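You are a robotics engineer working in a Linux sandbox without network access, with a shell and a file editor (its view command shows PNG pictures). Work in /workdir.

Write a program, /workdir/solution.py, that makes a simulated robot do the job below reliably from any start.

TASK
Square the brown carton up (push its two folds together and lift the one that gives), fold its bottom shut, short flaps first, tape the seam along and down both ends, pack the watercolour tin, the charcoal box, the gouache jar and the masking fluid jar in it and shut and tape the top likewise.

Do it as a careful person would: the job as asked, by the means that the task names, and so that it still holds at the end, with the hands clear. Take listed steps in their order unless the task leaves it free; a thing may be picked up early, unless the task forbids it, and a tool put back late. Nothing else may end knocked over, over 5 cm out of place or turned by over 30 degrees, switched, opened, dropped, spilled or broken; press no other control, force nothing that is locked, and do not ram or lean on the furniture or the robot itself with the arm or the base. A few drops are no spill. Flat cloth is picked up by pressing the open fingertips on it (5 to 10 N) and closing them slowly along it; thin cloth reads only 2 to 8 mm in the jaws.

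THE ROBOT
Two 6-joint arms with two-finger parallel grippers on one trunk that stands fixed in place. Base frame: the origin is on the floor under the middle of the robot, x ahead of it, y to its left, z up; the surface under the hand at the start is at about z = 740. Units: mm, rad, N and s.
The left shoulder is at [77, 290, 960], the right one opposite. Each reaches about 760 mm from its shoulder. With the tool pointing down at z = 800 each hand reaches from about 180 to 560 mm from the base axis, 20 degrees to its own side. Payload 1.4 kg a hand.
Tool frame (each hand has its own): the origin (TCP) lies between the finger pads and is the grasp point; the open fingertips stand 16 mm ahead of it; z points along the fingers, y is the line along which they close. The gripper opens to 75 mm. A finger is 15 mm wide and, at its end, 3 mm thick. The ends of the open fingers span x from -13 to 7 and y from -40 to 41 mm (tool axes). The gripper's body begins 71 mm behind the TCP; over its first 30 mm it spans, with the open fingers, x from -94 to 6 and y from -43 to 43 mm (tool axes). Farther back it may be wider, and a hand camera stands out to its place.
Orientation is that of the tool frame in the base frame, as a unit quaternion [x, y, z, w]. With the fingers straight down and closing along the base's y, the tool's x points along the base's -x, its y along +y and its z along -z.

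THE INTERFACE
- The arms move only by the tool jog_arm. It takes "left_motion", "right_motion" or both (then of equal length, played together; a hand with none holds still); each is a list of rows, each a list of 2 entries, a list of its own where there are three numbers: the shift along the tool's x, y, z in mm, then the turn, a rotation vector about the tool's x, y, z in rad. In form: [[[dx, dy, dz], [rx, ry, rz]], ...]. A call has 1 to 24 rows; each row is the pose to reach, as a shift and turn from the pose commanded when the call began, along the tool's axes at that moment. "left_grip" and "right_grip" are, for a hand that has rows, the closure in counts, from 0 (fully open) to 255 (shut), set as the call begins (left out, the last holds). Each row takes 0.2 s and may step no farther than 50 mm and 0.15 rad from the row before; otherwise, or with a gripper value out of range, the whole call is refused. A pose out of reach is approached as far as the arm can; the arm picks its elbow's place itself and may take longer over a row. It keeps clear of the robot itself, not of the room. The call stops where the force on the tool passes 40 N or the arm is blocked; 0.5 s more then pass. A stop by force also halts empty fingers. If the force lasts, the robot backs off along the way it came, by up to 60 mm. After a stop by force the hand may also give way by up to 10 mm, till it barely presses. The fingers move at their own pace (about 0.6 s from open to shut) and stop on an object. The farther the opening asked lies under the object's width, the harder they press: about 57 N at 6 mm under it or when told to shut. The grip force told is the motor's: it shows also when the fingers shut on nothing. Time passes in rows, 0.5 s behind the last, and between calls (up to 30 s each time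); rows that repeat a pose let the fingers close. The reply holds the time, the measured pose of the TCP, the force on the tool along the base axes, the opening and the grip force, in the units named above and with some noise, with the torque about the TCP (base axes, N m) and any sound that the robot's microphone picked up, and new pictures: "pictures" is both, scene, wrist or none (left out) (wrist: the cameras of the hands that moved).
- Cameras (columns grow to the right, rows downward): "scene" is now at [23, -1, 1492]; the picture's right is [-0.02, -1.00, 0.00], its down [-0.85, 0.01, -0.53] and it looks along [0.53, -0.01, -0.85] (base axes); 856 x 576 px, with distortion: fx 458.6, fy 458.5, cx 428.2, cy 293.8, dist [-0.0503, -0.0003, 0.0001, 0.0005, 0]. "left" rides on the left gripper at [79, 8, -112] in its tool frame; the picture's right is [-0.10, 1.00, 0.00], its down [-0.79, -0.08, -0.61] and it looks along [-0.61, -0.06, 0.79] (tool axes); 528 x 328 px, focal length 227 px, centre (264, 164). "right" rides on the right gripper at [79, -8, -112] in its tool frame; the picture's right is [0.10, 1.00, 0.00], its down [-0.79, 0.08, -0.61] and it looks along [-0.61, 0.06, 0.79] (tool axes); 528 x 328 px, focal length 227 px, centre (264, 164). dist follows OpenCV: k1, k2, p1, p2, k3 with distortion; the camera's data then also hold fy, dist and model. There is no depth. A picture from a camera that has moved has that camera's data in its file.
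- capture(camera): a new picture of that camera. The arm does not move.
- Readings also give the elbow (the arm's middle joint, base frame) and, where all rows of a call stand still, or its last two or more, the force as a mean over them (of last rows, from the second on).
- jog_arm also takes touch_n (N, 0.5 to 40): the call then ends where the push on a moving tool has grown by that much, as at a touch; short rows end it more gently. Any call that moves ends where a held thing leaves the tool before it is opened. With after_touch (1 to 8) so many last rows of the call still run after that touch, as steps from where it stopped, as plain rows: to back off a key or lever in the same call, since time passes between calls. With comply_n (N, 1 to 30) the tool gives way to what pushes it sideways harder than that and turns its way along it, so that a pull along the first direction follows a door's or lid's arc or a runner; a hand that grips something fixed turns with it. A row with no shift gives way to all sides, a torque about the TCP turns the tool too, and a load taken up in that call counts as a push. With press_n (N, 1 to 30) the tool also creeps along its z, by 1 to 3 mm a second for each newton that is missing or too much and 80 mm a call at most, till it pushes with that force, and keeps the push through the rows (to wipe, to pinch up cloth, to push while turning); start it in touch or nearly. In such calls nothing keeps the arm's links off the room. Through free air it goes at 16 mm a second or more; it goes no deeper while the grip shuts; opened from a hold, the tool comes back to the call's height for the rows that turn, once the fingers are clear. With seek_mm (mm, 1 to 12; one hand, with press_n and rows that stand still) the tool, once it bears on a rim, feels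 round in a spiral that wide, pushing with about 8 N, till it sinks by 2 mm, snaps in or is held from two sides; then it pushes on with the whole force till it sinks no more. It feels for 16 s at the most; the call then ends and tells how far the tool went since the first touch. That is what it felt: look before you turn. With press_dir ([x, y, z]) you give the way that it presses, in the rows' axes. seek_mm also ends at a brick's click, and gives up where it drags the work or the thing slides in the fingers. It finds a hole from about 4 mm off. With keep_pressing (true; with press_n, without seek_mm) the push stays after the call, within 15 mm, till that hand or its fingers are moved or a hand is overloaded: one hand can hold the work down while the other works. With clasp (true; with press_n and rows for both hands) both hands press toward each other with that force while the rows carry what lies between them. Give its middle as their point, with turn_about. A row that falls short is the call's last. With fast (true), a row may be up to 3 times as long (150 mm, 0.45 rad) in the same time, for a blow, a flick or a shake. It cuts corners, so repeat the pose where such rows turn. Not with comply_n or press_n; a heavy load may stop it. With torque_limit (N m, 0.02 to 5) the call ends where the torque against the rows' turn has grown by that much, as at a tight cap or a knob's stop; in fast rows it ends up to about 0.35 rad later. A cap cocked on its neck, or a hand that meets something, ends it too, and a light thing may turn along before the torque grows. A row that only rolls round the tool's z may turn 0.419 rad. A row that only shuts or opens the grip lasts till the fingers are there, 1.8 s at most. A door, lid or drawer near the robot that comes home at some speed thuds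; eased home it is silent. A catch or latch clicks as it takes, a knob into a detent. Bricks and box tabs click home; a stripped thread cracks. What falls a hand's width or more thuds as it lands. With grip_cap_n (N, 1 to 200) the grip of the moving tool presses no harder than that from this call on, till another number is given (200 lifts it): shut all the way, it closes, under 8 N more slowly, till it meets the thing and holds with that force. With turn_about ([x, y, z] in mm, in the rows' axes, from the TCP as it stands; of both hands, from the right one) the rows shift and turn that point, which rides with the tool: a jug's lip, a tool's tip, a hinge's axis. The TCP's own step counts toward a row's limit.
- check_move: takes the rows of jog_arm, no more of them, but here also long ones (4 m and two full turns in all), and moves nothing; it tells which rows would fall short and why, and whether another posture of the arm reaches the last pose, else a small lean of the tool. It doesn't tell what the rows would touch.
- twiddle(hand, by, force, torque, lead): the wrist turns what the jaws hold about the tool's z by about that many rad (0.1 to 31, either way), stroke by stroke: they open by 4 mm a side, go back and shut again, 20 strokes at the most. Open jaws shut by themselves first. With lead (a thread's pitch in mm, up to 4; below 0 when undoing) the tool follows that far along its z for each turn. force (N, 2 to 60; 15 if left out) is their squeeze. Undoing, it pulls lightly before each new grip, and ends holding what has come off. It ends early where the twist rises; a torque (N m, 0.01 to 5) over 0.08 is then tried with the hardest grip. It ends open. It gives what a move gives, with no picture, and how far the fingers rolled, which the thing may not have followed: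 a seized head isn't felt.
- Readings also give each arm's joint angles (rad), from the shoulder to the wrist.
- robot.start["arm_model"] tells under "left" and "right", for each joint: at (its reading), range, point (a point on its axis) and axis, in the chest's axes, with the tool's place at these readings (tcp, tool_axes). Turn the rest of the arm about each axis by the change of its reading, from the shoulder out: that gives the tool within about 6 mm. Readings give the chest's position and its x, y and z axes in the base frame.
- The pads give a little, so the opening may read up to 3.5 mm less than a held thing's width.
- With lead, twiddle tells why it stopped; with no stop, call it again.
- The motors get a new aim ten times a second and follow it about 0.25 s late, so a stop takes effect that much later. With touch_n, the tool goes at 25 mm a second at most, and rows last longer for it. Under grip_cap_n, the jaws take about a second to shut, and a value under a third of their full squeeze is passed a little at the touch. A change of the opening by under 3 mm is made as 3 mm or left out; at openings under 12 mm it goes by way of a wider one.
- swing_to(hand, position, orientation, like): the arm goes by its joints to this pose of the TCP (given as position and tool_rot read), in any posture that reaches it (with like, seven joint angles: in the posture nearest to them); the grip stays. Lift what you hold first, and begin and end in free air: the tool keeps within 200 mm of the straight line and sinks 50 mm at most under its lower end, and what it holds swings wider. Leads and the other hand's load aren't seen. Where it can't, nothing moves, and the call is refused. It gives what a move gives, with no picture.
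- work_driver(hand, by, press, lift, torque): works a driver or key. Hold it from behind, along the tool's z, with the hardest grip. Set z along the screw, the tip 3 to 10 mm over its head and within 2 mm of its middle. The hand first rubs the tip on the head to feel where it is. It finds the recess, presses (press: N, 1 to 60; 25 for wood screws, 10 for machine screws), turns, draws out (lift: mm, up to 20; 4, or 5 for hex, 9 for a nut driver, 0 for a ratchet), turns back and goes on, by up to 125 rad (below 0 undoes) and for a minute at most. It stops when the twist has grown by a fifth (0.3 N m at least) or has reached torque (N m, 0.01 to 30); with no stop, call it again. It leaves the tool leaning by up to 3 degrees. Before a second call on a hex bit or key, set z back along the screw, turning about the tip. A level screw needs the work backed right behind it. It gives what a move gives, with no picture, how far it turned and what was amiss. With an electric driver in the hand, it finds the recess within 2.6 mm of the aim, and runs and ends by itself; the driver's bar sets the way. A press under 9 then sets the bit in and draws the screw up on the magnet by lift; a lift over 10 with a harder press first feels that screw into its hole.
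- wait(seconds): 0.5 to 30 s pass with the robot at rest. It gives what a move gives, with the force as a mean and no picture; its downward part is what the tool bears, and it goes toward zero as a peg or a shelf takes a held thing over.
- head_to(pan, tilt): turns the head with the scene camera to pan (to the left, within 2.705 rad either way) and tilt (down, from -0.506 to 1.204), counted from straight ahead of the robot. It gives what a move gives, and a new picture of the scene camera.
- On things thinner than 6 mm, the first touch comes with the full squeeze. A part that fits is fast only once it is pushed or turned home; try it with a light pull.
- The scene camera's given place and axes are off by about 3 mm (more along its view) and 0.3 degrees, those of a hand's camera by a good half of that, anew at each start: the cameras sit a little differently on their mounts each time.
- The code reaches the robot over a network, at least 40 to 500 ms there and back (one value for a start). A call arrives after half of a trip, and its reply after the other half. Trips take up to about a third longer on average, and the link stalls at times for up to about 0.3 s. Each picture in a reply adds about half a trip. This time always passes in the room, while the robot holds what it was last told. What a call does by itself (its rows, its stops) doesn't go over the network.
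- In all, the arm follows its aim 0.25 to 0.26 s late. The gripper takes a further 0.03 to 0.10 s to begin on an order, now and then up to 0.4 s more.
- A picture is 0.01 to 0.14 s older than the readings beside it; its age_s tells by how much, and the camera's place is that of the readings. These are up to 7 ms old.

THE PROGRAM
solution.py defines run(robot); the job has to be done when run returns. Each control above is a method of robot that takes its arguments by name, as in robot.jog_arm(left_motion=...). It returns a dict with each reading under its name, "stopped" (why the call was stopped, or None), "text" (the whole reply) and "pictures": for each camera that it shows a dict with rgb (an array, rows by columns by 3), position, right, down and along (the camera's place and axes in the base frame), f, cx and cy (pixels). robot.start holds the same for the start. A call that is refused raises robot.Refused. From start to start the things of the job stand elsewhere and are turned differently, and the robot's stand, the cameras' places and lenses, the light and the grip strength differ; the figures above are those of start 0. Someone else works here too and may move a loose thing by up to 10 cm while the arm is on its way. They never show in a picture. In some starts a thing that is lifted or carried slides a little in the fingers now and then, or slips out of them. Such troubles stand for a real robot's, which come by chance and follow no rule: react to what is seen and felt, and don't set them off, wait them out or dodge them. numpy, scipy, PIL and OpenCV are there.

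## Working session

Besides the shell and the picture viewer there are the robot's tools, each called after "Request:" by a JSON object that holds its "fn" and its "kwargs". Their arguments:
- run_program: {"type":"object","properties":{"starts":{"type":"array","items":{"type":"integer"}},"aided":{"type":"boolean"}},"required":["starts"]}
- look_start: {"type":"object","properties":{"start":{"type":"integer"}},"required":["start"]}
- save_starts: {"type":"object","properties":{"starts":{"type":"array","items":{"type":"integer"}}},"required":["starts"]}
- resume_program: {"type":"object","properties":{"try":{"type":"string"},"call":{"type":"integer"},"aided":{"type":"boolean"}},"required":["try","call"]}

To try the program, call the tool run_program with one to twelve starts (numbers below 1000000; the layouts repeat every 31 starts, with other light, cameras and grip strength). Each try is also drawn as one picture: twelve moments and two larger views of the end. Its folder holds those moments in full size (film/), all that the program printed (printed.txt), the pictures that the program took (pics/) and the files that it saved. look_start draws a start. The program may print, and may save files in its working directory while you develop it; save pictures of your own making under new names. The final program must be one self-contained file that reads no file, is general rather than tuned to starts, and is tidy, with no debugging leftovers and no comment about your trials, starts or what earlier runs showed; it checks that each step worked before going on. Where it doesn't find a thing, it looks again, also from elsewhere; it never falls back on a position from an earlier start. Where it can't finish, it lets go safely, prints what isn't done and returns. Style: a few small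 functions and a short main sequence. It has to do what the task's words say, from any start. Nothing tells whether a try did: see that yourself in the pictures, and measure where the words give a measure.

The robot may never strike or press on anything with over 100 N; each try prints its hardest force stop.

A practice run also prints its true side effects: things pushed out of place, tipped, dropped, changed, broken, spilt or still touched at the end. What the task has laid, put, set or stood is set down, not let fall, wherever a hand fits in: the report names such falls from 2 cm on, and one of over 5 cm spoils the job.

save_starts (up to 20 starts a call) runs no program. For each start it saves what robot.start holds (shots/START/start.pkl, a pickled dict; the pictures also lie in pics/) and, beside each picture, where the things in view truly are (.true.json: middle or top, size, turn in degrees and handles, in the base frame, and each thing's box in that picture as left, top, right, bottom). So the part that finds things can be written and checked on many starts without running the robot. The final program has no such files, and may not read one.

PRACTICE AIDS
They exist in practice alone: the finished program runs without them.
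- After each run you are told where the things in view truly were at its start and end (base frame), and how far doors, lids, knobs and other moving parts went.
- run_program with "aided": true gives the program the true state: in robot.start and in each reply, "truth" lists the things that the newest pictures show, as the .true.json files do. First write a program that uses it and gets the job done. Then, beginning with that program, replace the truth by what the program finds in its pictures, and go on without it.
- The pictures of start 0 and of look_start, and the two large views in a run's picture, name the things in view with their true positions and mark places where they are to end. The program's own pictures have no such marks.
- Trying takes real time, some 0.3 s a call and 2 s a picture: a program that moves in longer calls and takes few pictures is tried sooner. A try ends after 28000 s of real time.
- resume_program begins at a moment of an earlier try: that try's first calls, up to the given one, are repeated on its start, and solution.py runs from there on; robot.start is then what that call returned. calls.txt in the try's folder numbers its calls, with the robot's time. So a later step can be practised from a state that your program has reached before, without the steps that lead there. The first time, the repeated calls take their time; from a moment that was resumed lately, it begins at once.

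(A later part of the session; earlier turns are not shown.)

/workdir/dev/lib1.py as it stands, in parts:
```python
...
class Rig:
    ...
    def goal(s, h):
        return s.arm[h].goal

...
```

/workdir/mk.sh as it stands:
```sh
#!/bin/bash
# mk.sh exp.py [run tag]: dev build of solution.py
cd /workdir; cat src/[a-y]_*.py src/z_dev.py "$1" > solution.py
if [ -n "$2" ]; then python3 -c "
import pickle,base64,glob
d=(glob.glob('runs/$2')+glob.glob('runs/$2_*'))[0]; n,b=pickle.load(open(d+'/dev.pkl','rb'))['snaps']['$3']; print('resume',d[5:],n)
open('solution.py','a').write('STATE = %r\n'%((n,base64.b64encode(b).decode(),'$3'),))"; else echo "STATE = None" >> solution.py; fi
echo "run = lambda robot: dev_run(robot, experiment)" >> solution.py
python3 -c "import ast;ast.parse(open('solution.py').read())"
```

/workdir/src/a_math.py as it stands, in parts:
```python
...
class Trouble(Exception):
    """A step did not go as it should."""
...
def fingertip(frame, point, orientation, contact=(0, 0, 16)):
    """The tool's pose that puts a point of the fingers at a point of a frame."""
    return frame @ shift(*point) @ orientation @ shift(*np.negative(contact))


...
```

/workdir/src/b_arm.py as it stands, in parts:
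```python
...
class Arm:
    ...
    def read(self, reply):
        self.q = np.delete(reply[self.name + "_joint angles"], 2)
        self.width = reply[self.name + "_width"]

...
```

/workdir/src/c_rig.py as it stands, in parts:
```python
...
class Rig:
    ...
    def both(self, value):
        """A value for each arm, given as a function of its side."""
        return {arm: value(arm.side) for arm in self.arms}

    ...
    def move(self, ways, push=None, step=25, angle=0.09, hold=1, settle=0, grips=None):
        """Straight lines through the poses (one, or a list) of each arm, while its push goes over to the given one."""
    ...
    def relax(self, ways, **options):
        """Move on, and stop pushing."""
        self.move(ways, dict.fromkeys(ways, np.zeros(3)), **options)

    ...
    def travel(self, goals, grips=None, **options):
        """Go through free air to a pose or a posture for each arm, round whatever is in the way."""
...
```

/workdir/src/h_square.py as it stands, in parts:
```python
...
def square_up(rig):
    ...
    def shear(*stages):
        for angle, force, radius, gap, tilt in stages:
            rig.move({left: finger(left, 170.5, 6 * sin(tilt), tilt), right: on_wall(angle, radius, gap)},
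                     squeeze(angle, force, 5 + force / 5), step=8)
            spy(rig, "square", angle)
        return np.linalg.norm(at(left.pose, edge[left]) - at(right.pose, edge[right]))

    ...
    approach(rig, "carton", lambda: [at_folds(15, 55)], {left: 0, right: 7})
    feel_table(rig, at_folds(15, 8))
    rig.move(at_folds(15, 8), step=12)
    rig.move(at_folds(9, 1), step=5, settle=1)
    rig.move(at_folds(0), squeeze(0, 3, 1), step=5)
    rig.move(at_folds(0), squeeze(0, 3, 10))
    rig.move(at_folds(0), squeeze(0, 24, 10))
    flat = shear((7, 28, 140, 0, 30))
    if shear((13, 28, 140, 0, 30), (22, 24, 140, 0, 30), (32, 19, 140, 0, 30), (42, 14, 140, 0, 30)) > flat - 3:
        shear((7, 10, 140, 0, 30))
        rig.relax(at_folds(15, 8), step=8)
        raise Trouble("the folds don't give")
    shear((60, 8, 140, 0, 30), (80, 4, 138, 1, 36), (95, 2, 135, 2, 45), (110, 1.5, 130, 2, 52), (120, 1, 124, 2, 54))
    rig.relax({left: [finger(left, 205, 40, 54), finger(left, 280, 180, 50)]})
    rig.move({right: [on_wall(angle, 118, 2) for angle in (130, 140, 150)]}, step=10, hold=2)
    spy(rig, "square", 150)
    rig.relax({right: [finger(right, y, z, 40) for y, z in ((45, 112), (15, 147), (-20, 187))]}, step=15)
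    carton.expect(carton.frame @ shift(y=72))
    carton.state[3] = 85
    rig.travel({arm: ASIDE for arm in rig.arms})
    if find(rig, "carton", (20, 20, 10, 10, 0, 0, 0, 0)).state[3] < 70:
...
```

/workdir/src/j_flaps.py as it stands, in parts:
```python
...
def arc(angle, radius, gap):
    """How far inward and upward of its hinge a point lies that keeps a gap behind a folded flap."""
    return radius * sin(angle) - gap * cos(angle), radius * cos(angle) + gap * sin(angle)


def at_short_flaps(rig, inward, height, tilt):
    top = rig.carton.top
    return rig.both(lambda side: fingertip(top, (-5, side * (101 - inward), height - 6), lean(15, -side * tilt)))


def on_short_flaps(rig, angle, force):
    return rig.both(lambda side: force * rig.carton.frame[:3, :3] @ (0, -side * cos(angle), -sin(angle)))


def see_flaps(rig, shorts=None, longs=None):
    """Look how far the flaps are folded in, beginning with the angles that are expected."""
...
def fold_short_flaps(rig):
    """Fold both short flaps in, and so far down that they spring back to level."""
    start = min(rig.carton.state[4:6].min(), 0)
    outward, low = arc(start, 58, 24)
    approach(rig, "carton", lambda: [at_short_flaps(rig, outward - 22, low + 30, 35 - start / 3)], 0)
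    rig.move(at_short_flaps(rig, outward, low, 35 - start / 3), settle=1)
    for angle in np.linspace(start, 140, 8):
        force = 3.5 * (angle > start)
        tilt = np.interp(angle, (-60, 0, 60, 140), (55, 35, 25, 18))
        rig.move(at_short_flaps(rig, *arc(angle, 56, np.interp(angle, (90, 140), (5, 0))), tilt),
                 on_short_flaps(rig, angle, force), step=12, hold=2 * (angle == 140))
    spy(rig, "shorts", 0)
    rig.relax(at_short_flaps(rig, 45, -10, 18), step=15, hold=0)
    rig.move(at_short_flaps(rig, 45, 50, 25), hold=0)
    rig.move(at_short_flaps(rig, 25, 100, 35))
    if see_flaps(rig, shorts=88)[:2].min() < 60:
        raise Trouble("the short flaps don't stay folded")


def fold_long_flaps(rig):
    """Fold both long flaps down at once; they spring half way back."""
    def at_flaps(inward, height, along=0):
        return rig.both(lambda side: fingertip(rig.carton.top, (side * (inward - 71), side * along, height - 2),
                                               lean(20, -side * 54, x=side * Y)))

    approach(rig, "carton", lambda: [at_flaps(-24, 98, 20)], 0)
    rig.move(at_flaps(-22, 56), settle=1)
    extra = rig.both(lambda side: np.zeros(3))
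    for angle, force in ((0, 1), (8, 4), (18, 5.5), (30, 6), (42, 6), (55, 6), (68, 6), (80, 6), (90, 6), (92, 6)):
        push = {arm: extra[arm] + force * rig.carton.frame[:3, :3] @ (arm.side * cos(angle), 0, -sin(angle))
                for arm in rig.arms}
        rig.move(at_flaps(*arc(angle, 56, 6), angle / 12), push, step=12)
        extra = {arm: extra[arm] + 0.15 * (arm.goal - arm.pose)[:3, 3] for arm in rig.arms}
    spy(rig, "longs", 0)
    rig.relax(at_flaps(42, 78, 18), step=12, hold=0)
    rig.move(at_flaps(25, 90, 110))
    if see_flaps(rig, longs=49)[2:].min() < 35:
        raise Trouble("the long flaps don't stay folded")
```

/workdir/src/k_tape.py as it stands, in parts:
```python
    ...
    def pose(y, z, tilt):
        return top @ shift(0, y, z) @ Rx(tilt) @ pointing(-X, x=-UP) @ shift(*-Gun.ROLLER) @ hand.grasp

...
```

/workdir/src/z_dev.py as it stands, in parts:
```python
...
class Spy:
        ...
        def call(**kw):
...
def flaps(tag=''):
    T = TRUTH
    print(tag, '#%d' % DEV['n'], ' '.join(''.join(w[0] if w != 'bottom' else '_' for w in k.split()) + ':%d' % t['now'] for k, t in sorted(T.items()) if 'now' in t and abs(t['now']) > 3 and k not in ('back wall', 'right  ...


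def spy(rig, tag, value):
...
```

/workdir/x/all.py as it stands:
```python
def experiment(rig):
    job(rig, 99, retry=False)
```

```bash
cd /workdir; for r in 036 037 038 039; do echo == $r; cut -c1-200 runs/${r}*/printed.txt | grep -v '^$' | head -40; done; cat dev/e15.py
```

```text
== 036
near #89 | l p 411,49,978 off 2,0,2 deg 0,0,0 F -1,1,-1 w 0.0 | r p 407,-222,976 off -1,-1,0 deg 0,0,0 F 0,1,-1 w 0.0
     b_f:0 f_f:0 l_f:0 lw:79 r_f:0 [[417.0, -73.0, 906.0], -90.0] 90 []
15 #90 | l p 411,20,975 off 2,5,-1 deg 0,0,0 F -3,3,-1 w 0.0 | r p 408,-191,977 off -1,-4,1 deg -1,0,-1 F 1,-2,1 w 0.0
     b_f:0 f_f:0 l_f:6 lw:79 r_f:7 [[418.0, -76.0, 906.0], -90.0] 90 []
30 #91 | l p 410,11,972 off 2,11,0 deg 1,0,1 F -2,5,1 w 0.0 | r p 409,-184,973 off 1,-12,1 deg -2,0,-1 F 1,-4,2 w 0.0
     b_f:0 f_f:0 l_f:13 lw:79 r_f:13 [[418.0, -76.0, 906.0], -90.0] 90 []
60 #92 | l p 412,-7,961 off 4,16,6 deg 2,-1,1 F -2,7,4 w 0.0 | r p 411,-163,960 off 3,-14,5 deg -2,-1,-1 F 0,-6,5 w 0.0
     b_f:-5 f_f:-4 l_f:36 lw:79 r_f:38 [[419.0, -76.0, 906.0], -90.0] 90 []
90 #93 | l p 420,-24,938 off 12,10,10 deg 0,-2,1 F 2,4,6 w 0.0 | r p 411,-147,936 off 3,-9,8 deg -1,-1,-1 F -1,-5,6 w 0.0
     b_f:-2 f_f:-1 l_f:71 lw:86 r_f:74 [[423.0, -84.0, 906.0], -92.0] 90 []
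     b_f:-1 f_f:-1 l_f:35 lw:85 r_f:37 [[418.0, -83.0, 906.0], -90.0] 90 []
60 #96 | l p 406,-21,954 off -2,4,2 deg 0,0,0 F -1,3,2 w 0.0 | r p 407,-151,952 off -1,-4,1 deg 0,0,0 F 0,-2,3 w 0.0
     b_f:-2 f_f:-2 l_f:54 lw:85 r_f:55 [[418.0, -84.0, 906.0], -90.0] 90 []
90 #97 | l p 410,-31,932 off 2,3,8 deg 0,0,0 F -1,3,4 w 0.0 | r p 407,-141,928 off -1,-2,4 deg 0,0,0 F -1,-3,5 w 0.0
     b_f:-1 f_f:-1 l_f:82 lw:87 r_f:84 [[420.0, -85.0, 906.0], -91.0] 90 []
110 #98 | l p 411,-33,915 off 2,-1,9 deg -1,-1,0 F 0,1,4 w 0.0 | r p 408,-140,911 off 0,1,6 deg 1,0,0 F 0,-1,4 w 0.0
     b_f:-1 f_f:-1 l_f:102 lw:87 r_f:103 [[420.0, -85.0, 906.0], -91.0] 90 []
125 #99 | l p 411,-34,903 off 3,-8,10 deg -2,-1,0 F 0,1,3 w 0.0 | r p 410,-139,898 off 2,7,5 deg 2,-1,0 F 0,0,4 w 0.0
     b_f:-1 f_f:-1 l_f:113 lw:87 r_f:114 [[420.0, -85.0, 906.0], -91.0] 90 []
140 #100 | l p 413,-28,895 off 5,-11,13 deg -3,-1,0 F 0,-2,4 w 0.0 | r p 411,-145,890 off 3,10,8 deg 3,-1,1 F 0,1,3 w 0.0
     b_f:-1 f_f:-1 l_f:122 lw:87 r_f:124 [[420.0, -85.0, 906.0], -91.0] 90 []
     b_f:-1 f_f:-1 l_f:66 lw:87 r_f:66 [[419.0, -85.0, 906.0], -91.0] 90 []
== 037
deep #100 | l p 408,-20,871 off -2,-2,-7 deg 0,1,0 F 0,-2,3 w 0.0 | r p 406,-155,872 off -4,3,-5 deg 1,1,0 F 0,1,3 w 0.0
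     b_f:-1 f_f:-1 l_f:144 lw:87 r_f:142 [[418.0, -86.0, 906.0], -90.0] 90 []
deep #101 | l p 408,-22,869 off -2,-7,-4 deg -1,1,0 F 1,-4,9 w 0.0 | r p 406,-156,870 off -4,5,-3 deg 1,1,0 F -1,3,10 w 0.0
     b_f:-1 f_f:-1 l_f:143 lw:87 r_f:143 [[418.0, -86.0, 906.0], -90.0] 90 []
     b_f:-1 f_f:-1 l_f:143 lw:87 r_f:142 [[418.0, -86.0, 906.0], -90.0] 90 []
     b_f:-1 f_f:-1 l_f:91 lw:87 r_f:92 [[420.0, -86.0, 906.0], -90.0] 90 []
near #109 | l p 323,-78,980 off 1,0,1 deg 0,0,0 F 1,0,-1 w 0.0 | r p 509,-97,979 off 0,1,0 deg 0,0,0 F 1,0,-1 w 0.0
     b_f:0 f_f:-1 l_f:91 lw:87 r_f:92 [[419.0, -86.0, 906.0], -90.0] 90 []
15 #110 | l p 344,-81,979 off -9,-3,0 deg 0,1,-1 F -4,2,0 w 0.0 | r p 489,-100,982 off 10,-1,3 deg 0,-3,0 F 4,1,1 w 0.0
     b_f:6 f_f:3 l_f:88 lw:87 r_f:88 [[414.0, -87.0, 906.0], -91.0] 90 []
30 #111 | l p 349,-82,974 off -19,-4,0 deg 0,3,-2 F -6,3,1 w 0.0 | r p 483,-101,981 off 18,-3,7 deg 0,-5,-1 F 5,-1,1 w 0.0
     b_f:11 f_f:7 l_f:87 lw:87 r_f:87 [[415.0, -88.0, 906.0], -92.0] 90 []
45 #112 | l p 354,-86,969 off -25,-8,2 deg -1,4,-3 F -8,3,1 w 0.0 | r p 480,-101,980 off 28,-3,13 deg 0,-7,-1 F 6,0,1 w 0.0
     b_f:15 f_f:11 l_f:87 lw:87 r_f:87 [[418.0, -89.0, 906.0], -92.0] 90 []
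60 #113 | l p 356,-88,961 off -34,-10,4 deg -1,6,-4 F -8,2,3 w 0.0 | r p 474,-102,977 off 31,-3,20 deg 0,-9,-1 F 7,0,3 w 0.0
     b_f:23 f_f:11 l_f:86 lw:87 r_f:87 [[420.0, -89.0, 906.0], -93.0] 90 []
75 #114 | l p 364,-90,952 off -32,-12,8 deg -2,5,-4 F -7,1,5 w 0.0 | r p 468,-100,969 off 32,-2,25 deg 1,-9,-1 F 6,-1,2 w 0.0
     b_f:37 btf:4 f_f:11 l_f:85 lw:87 r_f:87 [[430.0, -90.0, 906.0], -92.0] 90 []
90 #115 | l p 369,-91,940 off -31,-14,10 deg -2,4,-5 F -8,2,5 w 0.0 | r p 473,-100,963 off 42,-2,33 deg 2,-12,-2 F 6,-1,4 w 0.0
     b_f:41 btf:9 f_f:11 l_f:85 lw:88 r_f:87 [[438.0, -90.0, 906.0], -92.0] 90 []
100 #116 | l p 373,-91,934 off -27,-13,13 deg -2,3,-5 F -7,2,6 w 0.0 | r p 477,-99,957 off 45,-1,37 deg 2,-12,-2 F 4,-3,5 w 0.0
     b_f:45 btf:13 f_f:10 l_f:85 lw:88 r_f:88 [[444.0, -90.0, 905.0], -92.0] 91 []
== 038
0 #110 | l p 339,-81,982 off 0,-3,2 deg -1,0,0 F -2,2,0 w 0.0 | r p 495,-99,982 off 3,0,2 deg 0,-1,0 F 3,0,2 w 0.0
     b_f:1 f_f:1 l_f:87 lw:87 r_f:87 [[414.0, -86.0, 906.0], -91.0] 90 []
8 #111 | l p 350,-76,981 off 3,2,1 deg 0,-1,1 F -5,2,0 w 0.0 | r p 482,-98,979 off -3,0,-1 deg 0,0,0 F 6,0,2 w 0.0
     b_f:11 f_f:8 l_f:87 lw:87 r_f:87 [[415.0, -84.0, 906.0], -92.0] 90 []
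18 #112 | l p 356,-77,980 off -1,1,1 deg 0,0,0 F -6,2,2 w 0.0 | r p 471,-97,976 off -4,1,-3 deg 0,1,0 F 7,0,2 w 0.0
     b_f:20 f_f:13 l_f:87 lw:87 r_f:87 [[415.0, -84.0, 906.0], -92.0] 90 []
30 #113 | l p 366,-77,977 off -1,1,2 deg 0,0,0 F -7,2,4 w 0.0 | r p 464,-97,973 off 0,1,-3 deg 0,0,0 F 7,1,3 w 0.0
     b_f:27 f_f:24 l_f:87 lw:87 r_f:87 [[417.0, -85.0, 906.0], -92.0] 90 []
42 #114 | l p 379,-78,968 off 1,0,-2 deg 0,0,0 F -6,1,3 w 0.0 | r p 460,-97,971 off 6,1,1 deg 0,-1,0 F 7,0,3 w 0.0
     b_f:29 f_f:41 l_f:88 lw:87 r_f:87 [[416.0, -85.0, 906.0], -92.0] 90 []
55 #115 | l p 373,-79,959 off -14,-1,-2 deg 1,2,-2 F -11,6,5 w 0.0 | r p 460,-101,966 off 16,-3,5 deg 0,-4,-1 F 11,0,4 w 0.0
     b_f:33 f_f:41 l_f:88 lw:87 r_f:88 [[417.0, -85.0, 906.0], -93.0] 90 []
68 #116 | l p 370,-78,950 off -24,0,-1 deg 1,3,-3 F -12,3,11 w 0.0 | r p 459,-104,957 off 22,-6,7 deg 0,-5,-2 F 12,-2,6 w 0.0
     b_f:38 f_f:45 l_f:88 lw:87 r_f:88 [[417.0, -85.0, 906.0], -93.0] 90 []
80 #117 | l p 367,-77,940 off -32,1,0 deg 2,4,-4 F -16,5,11 w 0.0 | r p 455,-104,947 off 23,-6,7 deg 1,-4,-3 F 16,-3,5 w 0.0
     b_f:54 btf:4 f_f:49 l_f:88 lw:87 r_f:88 [[421.0, -85.0, 906.0], -93.0] 90 []
90 #118 | l p 371,-76,936 off -30,1,6 deg 2,3,-5 F -22,8,13 w 0.0 | r p 451,-105,939 off 20,-7,9 deg 1,-3,-4 F 19,-7,11 w 0.0
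     b_f:63 btf:5 f_f:58 ftf:-4 l_f:88 lw:87 r_f:88 [[423.0, -85.0, 906.0], -93.0] 90 []
92 #119 | l p 377,-76,931 off -24,2,3 deg 2,0,-7 F -26,9,11 w 0.0 | r p 442,-109,927 off 11,-11,-1 deg 1,2,-8 F 22,-7,12 w 0.0
     b_f:82 btf:8 f_f:75 ftf:-7 l_f:89 lw:87 r_f:89 [[426.0, -85.0, 906.0], -93.0] 90 []
{'left': array([18.4, -0.6, -1.4]), 'right': array([-13.9,   4.6,  -3.4])}
== 039
0 #111 | l p 335,-75,975 off -3,0,-2 deg 0,0,0 F -2,2,-1 w 0.0 | r p 496,-102,978 off 4,-2,1 deg 0,-1,0 F 3,0,0 w 0.0
     b_f:2 f_f:0 l_f:85 lw:87 r_f:86 [[411.0, -86.0, 906.0], -92.0] 90 []
8 #112 | l p 348,-72,975 off 1,3,-3 deg 1,0,1 F -5,2,0 w 0.0 | r p 482,-100,979 off -3,1,1 deg 0,0,0 F 6,-2,2 w 0.0
     b_f:12 f_f:7 l_f:85 lw:88 r_f:85 [[414.0, -85.0, 906.0], -94.0] 90 []
18 #113 | l p 357,-72,974 off 1,2,-3 deg 1,0,1 F -7,2,1 w 0.0 | r p 470,-102,973 off -5,0,-4 deg 0,1,0 F 7,0,3 w 0.0
     b_f:26 f_f:11 l_f:85 lw:89 r_f:85 [[420.0, -89.0, 906.0], -97.0] 90 []
30 #114 | l p 365,-73,971 off -3,0,-2 deg 0,1,0 F -9,3,1 w 0.0 | r p 466,-105,970 off 2,-2,-3 deg 0,-1,-1 F 8,-1,1 w 0.0
     b_f:31 f_f:18 l_f:85 lw:89 r_f:85 [[423.0, -91.0, 906.0], -98.0] 90 []
42 #115 | l p 375,-75,968 off -3,-3,1 deg -1,0,-1 F -8,3,3 w 0.0 | r p 461,-104,966 off 7,0,-1 deg 0,-2,0 F 9,2,2 w 0.0
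     b_f:36 f_f:29 l_f:85 lw:89 r_f:85 [[423.0, -92.0, 906.0], -99.0] 90 []
55 #116 | l p 384,-76,961 off -3,-5,3 deg -1,0,-1 F -7,1,5 w 0.0 | r p 447,-106,956 off 2,-1,-2 deg 0,-1,0 F 6,0,4 w 0.0
     b_f:54 f_f:43 l_f:86 lw:89 r_f:87 [[423.0, -92.0, 906.0], -99.0] 90 []
68 #117 | l p 398,-68,949 off 4,2,1 deg 0,-1,0 F -2,0,5 w 0.0 | r p 436,-107,945 off -1,-1,-3 deg -1,0,0 F 5,0,4 w 0.0
     b_f:70 f_f:63 l_f:88 lw:89 r_f:88 [[423.0, -92.0, 906.0], -99.0] 90 []
80 #118 | l p 402,-66,933 off 3,2,-4 deg 0,0,1 F -1,-1,7 w 0.0 | r p 423,-108,931 off -10,0,-6 deg 0,2,0 F 1,0,4 w 0.0
     b_f:86 f_f:81 l_f:89 lw:89 r_f:89 [[423.0, -92.0, 906.0], -99.0] 90 []
90 #119 | l p 402,-67,926 off 1,0,-1 deg 0,-1,0 F 0,1,6 w 0.0 | r p 425,-105,924 off -6,3,-3 deg 0,2,0 F -1,0,5 w 0.0
     b_f:90 f_f:90 l_f:90 lw:89 r_f:90 [[424.0, -92.0, 906.0], -99.0] 90 []
92 #120 | l p 402,-68,926 off 1,0,1 deg 0,-1,0 F 0,1,6 w 0.0 | r p 434,-107,925 off 3,1,0 deg 0,-1,0 F 0,0,4 w 0.0
     b_f:90 f_f:90 l_f:90 lw:89 r_f:90 [[424.0, -92.0, 906.0], -99.0] 90 []
{'left': array([-0. , -0.2,  1.3]), 'right': array([ 0.8, -0.1,  2.8])}

def main(g):
    K=pose([417,-86,908])
    def P(an,r=55,o=6,tl=25):
        c,s=np.cos(D(an)),np.sin(D(an))
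        return {h:K@tip(np.array([-5,sd*(101-r*s+o*c),r*c+o*s]),lean(15,-sd*tl)) for h,sd in SIDE.items()}
    g.move(right=up(g.goal('right'),15),right_grip=255)
    a=P(0,55,25,35)
    g.move(left=pose([-40,60,25])@a['left'],right=pose([0,-30,35])@a['right'],left_grip=255,step=40,turn=.14)
    g.move(**a,settle=1,pictures='both'); g.show('near'); flaps(g)
    for an,tl in ((15,32),(30,30),(60,25),(90,25)):
        g.move(**P(an,tl=tl),step=12,pictures='scene'); g.show(an); flaps(g)
    g.move(**P(60),step=12); g.move(**P(30),step=12,pictures='scene'); flaps(g)
    for an,tl in ((60,25),(90,25),(110,22),(125,20),(140,18)):
        g.move(**P(an,tl=tl,o=2),step=12,pictures='scene'); g.show(an); flaps(g)
    g.move(**P(90),step=12); g.move(**P(40,70,20,30),step=20,pictures='scene'); flaps(g)
```

```bash
cd /workdir; cat > x/f1.py <<'EOF'
def experiment(rig):
    def look(tag):
        rig.look(); flaps(tag)
    look('start')
    rig.travel(at_short_flaps(rig, 45, 60, 22), rig.both(lambda s: 0))
    rig.move(at_short_flaps(rig, 45, 25, 18), settle=1)
    for force, wait, step in ((3.5, 0, 5), (3.5, 8, 15), (10, 0, 15), (10, 8, 15), (3.5, 20, 15), (3.5, 0, 30)):
        for angle in (100, 120, 140):
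            rig.move(at_short_flaps(rig, *arc(angle, 56, np.interp(angle, (90, 140), (5, 0))), 18), on_short_flaps(rig, angle, force if angle == 140 else 3.5), step=12, hold=2 * (angle == 140))
        if wait: rig.call('wait', seconds=wait)
        look(f'held F{force} T{wait} step{step}')
        rig.relax(at_short_flaps(rig, 45, -10, 18), step=step, hold=0)
        rig.move(at_short_flaps(rig, 45, 25, 18), step=step)
        look('  rest')
        rig.call('wait', seconds=6)
        look('  rest+6')
    rig.call('wait', seconds=20)
    look('  rest+26')
EOF
./mk.sh x/f1.py 069_start1 4
```

```text
resume 069_start1 125
```

Request:
{"fn": "resume_program", "kwargs": {"try": "069_start1", "call": 125, "aided": true}}

```text
start 1: the program ran to its end; ended at 383 s after 65 calls; force stops 0; side effects: none; picture: runs/070_start1/film.png
truly, at the start (base frame, mm): brown carton middle [402.0, -53.0, 742.0], turned -97.0 degrees; watercolour tin middle [436.0, 133.0, 751.0], turned 90.0 degrees; brown carton inside top [358.0, -48.0, 813.0], turned -97.0 degrees; charcoal box middle [624.0, 222.0, 753.0], turned 26.0 degrees; gouache jar middle [421.0, 218.0, 761.0], turned 131.0 degrees; masking fluid jar middle [577.0, 105.0, 761.0], turned -72.0 degrees; brown carton back bottom flap middle [300.0, -182.0, 751.0], turned to 0.0 degrees (shut 90.0, open 0.0); brown carton front bottom flap middle [317.0, -43.0, 742.0], turned to 0.0 degrees (shut 90.0, open 0.0); brown carton left bottom flap middle [324.0, -14.0, 748.0], turned to 0.0 degrees (shut 90.0, open 0.0); brown carton back wall middle [386.0, -192.0, 751.0], turned to 178.0 degrees (shut 90.0, open 0.0); brown carton left wall middle [406.0, -23.0, 748.0], turned to 2.0 degrees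 (shut 90.0, open 0.0); brown carton left top flap middle [488.0, -33.0, 748.0], turned to 0.0 degrees (shut 90.0, open 0.0); brown carton back top flap middle [472.0, -202.0, 751.0], turned to 0.0 degrees (shut 90.0, open 0.0); brown carton front top flap middle [488.0, -63.0, 742.0], turned to 0.0 degrees (shut 90.0, open 0.0)
truly, at the end (base frame, mm): brown carton middle [364.0, -68.0, 861.0], turned -99.0 degrees; watercolour tin middle [332.0, 170.0, 751.0], turned 0.0 degrees; brown carton inside top [435.0, -79.0, 906.0], turned -99.0 degrees; charcoal box middle [624.0, 222.0, 753.0], turned 26.0 degrees; gouache jar middle [421.0, 218.0, 761.0], turned 131.0 degrees; masking fluid jar middle [577.0, 105.0, 761.0], turned -72.0 degrees; brown carton right bottom flap middle [426.0, -148.0, 904.0], turned to 97.2 degrees (shut 90.0, open 0.0); brown carton left bottom flap middle [443.0, -17.0, 904.0], turned to 96.5 degrees (shut 90.0, open 0.0); brown carton front bottom flap middle [364.0, -68.0, 948.0], turned to -0.2 degrees (shut 90.0, open 0.0); brown carton right wall middle [419.0, -183.0, 861.0], turned to 87.2 degrees (shut 90.0, open 0.0); brown carton left wall middle [450.0, 18.0, 861.0], turned to 87.2 degrees (shut 90.0, open 0.0); brown carton back bottom flap middle [506.0, -97.0, 948.0], turned to -1.3 degrees (shut 90.0, open 0.0); brown carton back wall middle [505.0, -97.0, 861.0], turned to 92.8 degrees (shut 90.0, open 0.0); brown carton left top flap middle [450.0, 17.0, 779.0], turned to 1.1 degrees (shut 90.0, open 0.0); brown carton right top flap middle [419.0, -183.0, 779.0], turned to -0.0 degrees (shut 90.0, open 0.0); brown carton front top flap middle [364.0, -68.0, 775.0], turned to -0.1 degrees (shut 90.0, open 0.0)
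truly, parts that move: brown carton back bottom flap turns from 90 (shut) to 0 (open) degrees: 0 at the start, -1.5 to 0.5 on the way, -1.3 at the end; brown carton front bottom flap turns from 90 (shut) to 0 (open) degrees: 0 at the start, -0.2 to 0.2 on the way, -0.2 at the end; brown carton left bottom flap turns from 90 (shut) to 0 (open) degrees: 0 at the start, 0 to 148.9 on the way, 96.5 at the end; brown carton back wall turns from 90 (shut) to 0 (open) degrees: 178 at the start, 45 to 178 on the way, 92.8 at the end; brown carton left wall turns from 90 (shut) to 0 (open) degrees: 2 at the start, 2 to 135 on the way, 87.2 at the end; brown carton left top flap turns from 90 (shut) to 0 (open) degrees: 0 at the start, 0 to 1.4 on the way, 1.1 at the end; brown carton back top flap turns from 90 (shut) to 0 (open) degrees: 0 at the start, -0.1 to 2.1 on the way, 1.4 at the end; brown carton front top flap turns from 90 (shut) to 0 (open) degrees: 0 at the start, -0.7 to 3.9 on the way, -0.1 at the end
  rest+26 #188 l_f:96 lw:87 r_f:97 [435.0, -79.0, 906.0] -99.0 tilt 90 cpu 2
```

```bash
cd /workdir; cat runs/070_start1/log.txt
```

```text
start #126 l_f:79 lw:89 r_f:78 [408.0, -78.0, 906.0] -91.0 tilt 90
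held F3.5 T0 step5 #133 l_f:145 lw:88 r_f:147 [408.0, -78.0, 906.0] -91.0 tilt 90
  rest #136 l_f:84 lw:88 r_f:84 [409.0, -77.0, 906.0] -91.0 tilt 90
  rest+6 #138 l_f:84 lw:88 r_f:84 [409.0, -77.0, 906.0] -91.0 tilt 90
held F3.5 T8 step15 #143 l_f:146 lw:88 r_f:146 [409.0, -77.0, 906.0] -92.0 tilt 90
  rest #146 l_f:88 lw:87 r_f:88 [412.0, -75.0, 906.0] -92.0 tilt 90
  rest+6 #148 l_f:88 lw:87 r_f:88 [412.0, -75.0, 906.0] -92.0 tilt 90
held F10 T0 step15 #152 l_f:148 lw:87 r_f:147 [412.0, -75.0, 906.0] -92.0 tilt 90
  rest #155 l_f:96 lw:87 r_f:96 [419.0, -77.0, 906.0] -94.0 tilt 90
  rest+6 #157 l_f:96 lw:87 r_f:96 [419.0, -77.0, 906.0] -94.0 tilt 90
held F10 T8 step15 #162 l_f:148 lw:87 r_f:147 [419.0, -77.0, 906.0] -94.0 tilt 90
  rest #165 l_f:97 lw:87 r_f:98 [425.0, -77.0, 906.0] -95.0 tilt 90
  rest+6 #167 l_f:97 lw:87 r_f:98 [425.0, -77.0, 906.0] -95.0 tilt 90
held F3.5 T20 step15 #172 l_f:147 lw:87 r_f:145 [425.0, -77.0, 906.0] -95.0 tilt 90
  rest #175 l_f:95 lw:87 r_f:96 [429.0, -78.0, 906.0] -96.0 tilt 90
  rest+6 #177 l_f:95 lw:87 r_f:96 [429.0, -78.0, 906.0] -96.0 tilt 90
held F3.5 T0 step30 #181 l_f:147 lw:86 r_f:145 [429.0, -78.0, 906.0] -96.0 tilt 90
  rest #184 l_f:96 lw:87 r_f:97 [435.0, -79.0, 906.0] -99.0 tilt 90
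  rest+6 #186 l_f:96 lw:87 r_f:97 [435.0, -79.0, 906.0] -99.0 tilt 90
  rest+26 #188 l_f:96 lw:87 r_f:97 [435.0, -79.0, 906.0] -99.0 tilt 90
```

```bash
cd /workdir; for s in 1 5 8 12; do echo == $s; grep "square" runs/069_start$s/log.txt | cut -c1-150 | head -13; done;  echo; for d in runs/068*; do echo == $d; head -30 $d/log.txt | cut -c1-150; done; cat x/x4.py
```

```text
== 1
STEP 1 square_up
  square 7 #62 lw:7 [360.0, -56.0, 813.0] -88.0 tilt 0
  square 7 #62 | l p 404,50,756 off 1,-2,1 deg 0,0,0 F -4,23,14 w 0 | r p 411,-299,771 off -7,14,2 deg 2,2,0 F 3,-25,0 w 6
  square 13 #64 lw:16 [359.0, -56.0, 813.0] -89.0 tilt 0
  square 13 #64 | l p 404,50,756 off 1,-3,1 deg 0,0,0 F -4,23,13 w 0 | r p 409,-295,791 off -8,15,7 deg 3,3,0 F 2,-24,4 w 6
  square 22 #66 lw:47 [359.0, -57.0, 814.0] -89.0 tilt 0
  square 22 #66 | l p 404,51,756 off 1,-2,1 deg 0,0,0 F -2,19,12 w 0 | r p 409,-276,833 off -9,28,29 deg 8,3,-2 F 0,-19,10 w 7
  square 32 #68 lw:64 [359.0, -58.0, 814.0] -89.0 tilt 0
  square 32 #68 | l p 405,52,756 off 2,-1,0 deg 0,0,0 F 0,14,12 w 0 | r p 399,-232,871 off -17,60,45 deg 17,9,-4 F 2,-8,8 w 8
  square 42 #70 lw:61 [359.0, -58.0, 814.0] -89.0 tilt 0
  square 42 #70 | l p 405,53,755 off 2,1,0 deg 0,0,0 F -1,10,12 w 0 | r p 402,-237,870 off -14,41,25 deg 11,6,-2 F 2,-6,6 w 8
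  square 60 #72 lw:66 [361.0, -59.0, 814.0] -88.0 tilt 0
  square 60 #72 | l p 405,54,755 off 2,2,0 deg 0,0,1 F -2,8,11 w 0 | r p 408,-227,877 off -7,17,5 deg 4,2,0 F 2,-5,3 w 7
== 5
STEP 1 square_up
  square 7 #88 lw:7 [366.0, -159.0, 813.0] -87.0 tilt 0
  square 7 #88 | l p 402,-54,757 off 0,-2,2 deg 0,0,0 F -1,25,12 w 0 | r p 416,-402,771 off -5,15,2 deg 2,2,0 F 2,-26,1 w 4
  square 13 #90 lw:20 [365.0, -158.0, 813.0] -87.0 tilt 0
  square 13 #90 | l p 402,-54,757 off 0,-2,2 deg 0,0,0 F 0,22,12 w 0 | r p 416,-395,797 off -5,19,14 deg 4,2,-1 F 2,-26,7 w 5
  square 22 #92 lw:72 [366.0, -161.0, 814.0] -87.0 tilt 1
  square 22 #92 | l p 402,-54,757 off 0,-2,2 deg 0,0,0 F 1,18,11 w 0 | r p 432,-321,876 off 12,87,71 deg 23,6,-10 F 0,-7,13 w 7
  square 32 #94 lw:72 [366.0, -161.0, 814.0] -87.0 tilt 1
  square 32 #94 | l p 402,-53,756 off 0,-1,1 deg 1,1,0 F -1,15,12 w 0 | r p 421,-320,879 off 1,76,53 deg 20,7,-8 F 2,-6,9 w 7
  square 42 #96 lw:69 [366.0, -161.0, 814.0] -87.0 tilt 0
  square 42 #96 | l p 402,-51,756 off 0,0,0 deg 1,1,0 F -1,10,12 w 0 | r p 409,-327,879 off -10,55,34 deg 14,8,-4 F 3,-5,5 w 7
  square 60 #98 lw:69 [366.0, -161.0, 814.0] -87.0 tilt 0
  square 60 #98 | l p 403,-50,756 off 1,2,1 deg 1,1,0 F 2,6,12 w 0 | r p 412,-325,882 off -6,23,9 deg 6,3,-2 F 2,-5,2 w 6
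== 8
STEP 1 square_up
  square 7 #103 lw:7 [368.0, -155.0, 814.0] -92.0 tilt 0
  square 7 #103 | l p 416,-53,756 off -1,-4,0 deg 0,0,0 F -1,23,14 w 0 | r p 409,-403,771 off -5,11,2 deg 2,1,0 F 0,-27,2 w 6
  square 13 #105 lw:17 [367.0, -154.0, 814.0] -92.0 tilt 0
  square 13 #105 | l p 417,-52,756 off 0,-4,1 deg 0,0,0 F -3,23,13 w 0 | r p 407,-399,791 off -7,12,8 deg 3,2,0 F 0,-26,4 w 7
  square 22 #107 lw:69 [367.0, -156.0, 814.0] -92.0 tilt 0
  square 22 #107 | l p 418,-51,756 off 1,-2,0 deg 0,0,0 F -1,17,11 w 0 | r p 407,-363,851 off -7,42,47 deg 12,5,-5 F 1,-16,13 w 8
  square 32 #109 lw:70 [367.0, -156.0, 814.0] -92.0 tilt 0
  square 32 #109 | l p 418,-50,755 off 1,-1,0 deg 0,0,0 F -1,13,11 w 0 | r p 402,-323,877 off -11,71,51 deg 19,10,-6 F 0,-6,9 w 8
  square 42 #111 lw:66 [367.0, -156.0, 814.0] -92.0 tilt 0
  square 42 #111 | l p 418,-49,755 off 1,0,0 deg 0,0,0 F -1,11,10 w 0 | r p 405,-331,875 off -9,48,29 deg 13,7,-4 F 1,-6,5 w 8
  square 60 #113 lw:69 [367.0, -156.0, 814.0] -92.0 tilt 0
  square 60 #113 | l p 418,-48,755 off 1,1,0 deg 1,0,0 F -1,6,10 w 0 | r p 409,-325,879 off -6,21,6 deg 6,3,-1 F 2,-4,2 w 8
== 12
STEP 1 square_up
  square 7 #84 lw:9 [366.0, -113.0, 814.0] -92.0 tilt 0
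  square 7 #84 | l p 412,-12,757 off 0,-5,2 deg 0,-1,0 F -3,24,12 w 0 | r p 392,-358,776 off -11,14,7 deg 3,3,0 F 0,-26,2 w 6
  square 13 #86 lw:24 [365.0, -113.0, 814.0] -92.0 tilt 0
  square 13 #86 | l p 412,-12,757 off 0,-5,2 deg 0,-1,0 F -3,23,12 w 0 | r p 391,-349,804 off -11,20,21 deg 5,4,-1 F -1,-27,8 w 6
  square 22 #88 lw:54 [365.0, -118.0, 837.0] -98.0 tilt 15
  square 22 #88 | l p 419,-34,757 off 7,-27,1 deg -4,-4,-1 F 0,10,8 w 0 | r p 388,-280,855 off -15,83,51 deg 20,11,-6 F 0,-1,0 w 8
  square 32 #90 lw:34 [364.0, -115.0, 843.0] -98.0 tilt 20
  square 32 #90 | l p 418,-43,756 off 7,-36,0 deg -5,-4,-2 F -1,3,3 w 0 | r p 389,-286,852 off -15,66,26 deg 16,9,-4 F 2,-2,-1 w 8
  square 42 #92 lw:34 [365.0, -112.0, 846.0] -98.0 tilt 22
  square 42 #92 | l p 421,-40,755 off 9,-33,0 deg -5,-4,-1 F 0,-1,2 w 0 | r p 393,-290,861 off -11,47,15 deg 12,6,-2 F 3,-2,-1 w 8
  square 60 #94 lw:34 [366.0, -102.0, 851.0] -97.0 tilt 27
  square 60 #94 | l p 421,-37,755 off 9,-30,-1 deg -4,-4,-1 F 0,-2,4 w 0 | r p 401,-279,876 off -3,24,3 deg 6,2,0 F 2,-3,-1 w 8

== runs/068_start1
SNAP 1 48 t=100
     #70 | l p 411,31,757 off 1,-1,1 deg 0,0,0 F -3,22,13 w 0 | r p 410,-315,776 off -9,17,2 deg 2,3,0 F 0,-24,2 w 0
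(30, 3, 10, 40, 11, 0) 2.1 6.4 6.6 7.5 2.0
     #89 | l p 414,34,757 off 5,-4,1 deg 0,-1,0 F -2,24,12 w 0 | r p 410,-311,773 off -9,15,2 deg 3,3,0 F 1,-26,0 w 0
(30, 3, 10, 40, 8.5, 0) 2.0 2.0 2.0 7.3 2.0
     #108 | l p 413,38,757 off 3,-4,1 deg 0,0,0 F -2,23,13 w 0 | r p 412,-311,773 off -8,14,4 deg 2,3,0 F 2,-26,0 w 6
(30, 3, 10, 40, 8.5, 7) 2.0 4.7 5.8 7.0 2.0
     #127 | l p 410,41,757 off 1,-4,2 deg -1,0,0 F -3,22,12 w 0 | r p 406,-305,769 off -9,14,1 deg 2,2,0 F 0,-26,0 w 0
(30, 3, 10, 40, 6, 0) 2.0 2.0 2.0 2.0 2.0
     #146 | l p 412,46,756 off 2,-3,1 deg 0,0,0 F -2,24,12 w 0 | r p 407,-299,775 off -8,16,2 deg 3,3,0 F 0,-24,0 w 0
(38, 3.7, 10, 30, 8.5, 0) 2.0 2.0 2.0 2.0 2.0
     #165 | l p 414,38,763 off 2,-11,5 deg -2,-1,0 F -3,28,1 w 0 | r p 409,-302,774 off -5,10,1 deg 2,1,0 F 1,-26,0 w 0
(16, 3.8, 0, 40, 11, 0) 2.0 2.0 2.0 2.0 2.0
DONE
== runs/068_start12
SNAP 1 63 t=115
     #85 | l p 402,-31,758 off -3,-7,2 deg 0,0,0 F 0,21,13 w 0 | r p 388,-377,770 off -8,13,1 deg 2,3,0 F -1,-27,1 w 6
(30, 3, 10, 40, 8.5, 7) 2.0 4.1 5.1 6.1 2.0
     #104 | l p 405,-30,758 off -1,-6,3 deg -1,0,0 F -1,25,13 w 0 | r p 380,-372,769 off -12,16,1 deg 3,3,0 F -2,-28,-1 w 0
(30, 3, 10, 40, 6, 0) 2.0 2.0 2.0 2.0 2.0
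     #123 | l p 407,-24,757 off 1,-2,2 deg 0,0,0 F -1,24,12 w 0 | r p 382,-367,778 off -10,19,6 deg 4,4,0 F -1,-24,2 w 0
(38, 3.7, 10, 30, 8.5, 0) 2.0 2.0 2.0 8.8 2.0
     #142 | l p 411,-33,765 off -2,-11,7 deg -2,0,-1 F -3,30,2 w 0 | r p 389,-370,773 off -8,14,0 deg 3,2,0 F -3,-28,0 w 0
(16, 3.8, 0, 40, 11, 0) 2.0 2.0 2.0 2.0 2.0
     #161 | l p 411,-25,758 off -1,-5,3 deg -1,0,0 F -1,24,12 w 0 | r p 384,-365,782 off -13,19,9 deg 3,4,0 F -2,-25,2 w 0
(30, 3, 10, 40, 11, 0) 2.0 2.0 2.0 11.0 2.0
     #180 | l p 410,-20,758 off -3,-3,2 deg -1,1,0 F -2,25,13 w 0 | r p 387,-363,774 off -11,18,3 deg 3,3,0 F -1,-25,0 w 0
(30, 3, 10, 40, 8.5, 0) 2.0 2.0 2.0 2.0 2.0
DONE
== runs/068_start19
SNAP 1 62 t=115
     #84 | l p 407,63,757 off 2,-4,1 deg 0,-1,0 F 0,24,14 w 0 | r p 413,-284,768 off -8,12,-1 deg 1,2,0 F 1,-26,-1 w 0
(30, 3, 10, 40, 6, 0) 2.0 2.0 2.0 2.0 2.0
     #103 | l p 406,61,756 off -1,-5,2 deg -1,0,-1 F -2,22,12 w 0 | r p 417,-286,776 off -4,12,3 deg 2,2,0 F 0,-23,0 w 0
(38, 3.7, 10, 30, 8.5, 0) 2.0 2.0 2.0 7.8 2.0
     #122 | l p 406,53,761 off 0,-9,3 deg -2,-1,0 F -2,28,0 w 0 | r p 420,-287,775 off -3,11,2 deg 2,1,0 F 2,-26,0 w 0
(16, 3.8, 0, 40, 11, 0) 2.0 5.8 6.8 6.8 2.0
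     #141 | l p 406,60,758 off 2,-5,3 deg -1,0,0 F -4,25,12 w 0 | r p 415,-287,773 off -7,11,0 deg 1,2,0 F 2,-25,-1 w 0
(30, 3, 10, 40, 11, 0) 2.0 2.0 2.0 2.0 2.0
     #160 | l p 406,67,757 off 0,-1,1 deg -1,0,0 F -4,25,16 w 0 | r p 415,-281,777 off -5,16,6 deg 3,2,0 F 0,-24,1 w 0
(30, 3, 10, 40, 8.5, 0) 2.0 6.3 7.3 7.9 2.0
     #179 | l p 408,67,756 off 2,-6,1 deg -1,0,0 F -4,23,13 w 0 | r p 414,-283,772 off -5,10,3 deg 2,2,0 F 3,-26,1 w 6
(30, 3, 10, 40, 8.5, 7) 2.0 4.2 5.8 6.3 2.0
DONE
def experiment(rig):
    if not STATE:
        get_ready(rig); place_flat(rig); snap(rig, '1')
    carton, left, right = rig.carton, rig.left, rig.right
    def finger(y, z, tilt, w=0):
        return fingertip(carton.frame, (0, y, z), Rx(tilt) @ pointing(-UP, y=Y), (0, np.sign(tilt) * (3 + w / 2), 16))
    def theta():
        rig.look(); return '%.1f' % (TRUTH['left wall']['now'])
    V = [(16, 3.8, 0, 40, 11, 0), (30, 3, 10, 40, 11, 0), (30, 3, 10, 40, 8.5, 0), (30, 3, 10, 40, 8.5, 7), (30, 3, 10, 40, 6, 0), (38, 3.7, 10, 30, 8.5, 0)]
    k = int(rig.carton.state[1] * 1000) % 6
    approach(rig, "carton", lambda: [{left: finger(185, 60, -30), right: finger(-185, 60, 40)}], 0)
    feel_table(rig, {left: finger(185, 12, -30), right: finger(-185, 14, 40)})
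    for tl, zl, down, tr, zr, w in V[k:] + V[:k]:
        try:
            def folds(gap, h=0, lift=0): return {left: finger(170.5 + gap, zl + h, -tl), right: finger(-170.5 - gap, zr + h + lift, tr, w)}
            def sq(F, angle=0, on=1):
                d = carton.frame[:3, :3] @ unit([0, 200 + 140 * cos(angle), -140 * sin(angle)])
                return {left: -max(F - 0.6 * down, 0.6 * F) * d * (1, 1, 0) - down * UP * on, right: F * d - (2 * UP if w and not angle else 0)}
            rig.move(folds(13, 8), step=12, grips={right: w}, hold=3)
            sight(rig, 'carton', [rig.look(left), rig.look(right), rig.look()], reach=0)
            rig.move(folds(9, 1), step=5, settle=1)
            rig.move(folds(0), sq(3, on=0.1), step=5)
            rig.move(folds(0), sq(3))
            rig.move(folds(0), sq(18)); o = [theta()]
            rig.move(folds(0, 0, 12), sq(18, 7), step=6, hold=2); o.append(theta())
            rig.move(folds(0, 0, 12), sq(23, 7), hold=2); o.append(theta())
            rig.move(folds(0, 0, 12), sq(28, 7), hold=2); o.append(theta())
            show(rig, '    ')
            rig.move(folds(0), sq(8), step=6)
            rig.relax(folds(13, 8), step=6); o.append(theta())
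            print((tl, zl, down, tr, zr, w), *o)
        except Trouble as e:
            print((tl, zl, down, tr, zr, w), o, str(e)[:90]); rig.relax(folds(20, 20))
    print('DONE')
```

```bash
cd /workdir; python3 - <<'EOF'
import re
p='src/h_square.py'; s=open(p).read()
s=s.replace("shear((13, 28, 140, 0, 30), (22, 24, 140, 0, 30), (32, 19, 140, 0, 30), (42, 14, 140, 0, 30))","shear((13, 24, 140, 0, 30), (20, 17, 140, 0, 30), (30, 12, 140, 0, 30), (42, 9, 140, 0, 30))")
s=s.replace("shear((60, 8, 140, 0, 30), (80, 4,","shear((60, 6, 140, 0, 30), (80, 4,")
open(p,'w').write(s)
p='src/j_flaps.py'; s=open(p).read()
s=s.replace("fingertip(top, (-5, side","fingertip(top, (-15, side")
s=s.replace("""                 on_short_flaps(rig, angle, force), step=12, hold=2 * (angle == 140))
    spy(rig, "shorts", 0)
""","""                 on_short_flaps(rig, angle, force), step=12, hold=0)
    rig.move({arm: arm.goal for arm in rig.arms}, on_short_flaps(rig, 140, 10), hold=3)
    spy(rig, "shorts", 0)
    if max(arm.pose[2, 3] - arm.goal[2, 3] for arm in rig.arms) > 14:
        raise Trouble("the short flaps don't go down")
""")
s=s.replace("see_flaps(rig, shorts=88)","see_flaps(rig, shorts=92)")
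s=s.replace("""        extra = {arm: extra[arm] + 0.15""","""        spy(rig, "longs", angle)
        extra = {arm: extra[arm] + 0.15""").replace("""    spy(rig, "longs", 0)\n""","")
open(p,'w').write(s)
EOF
./mk.sh x/all.py
```

```text
(no output)
```

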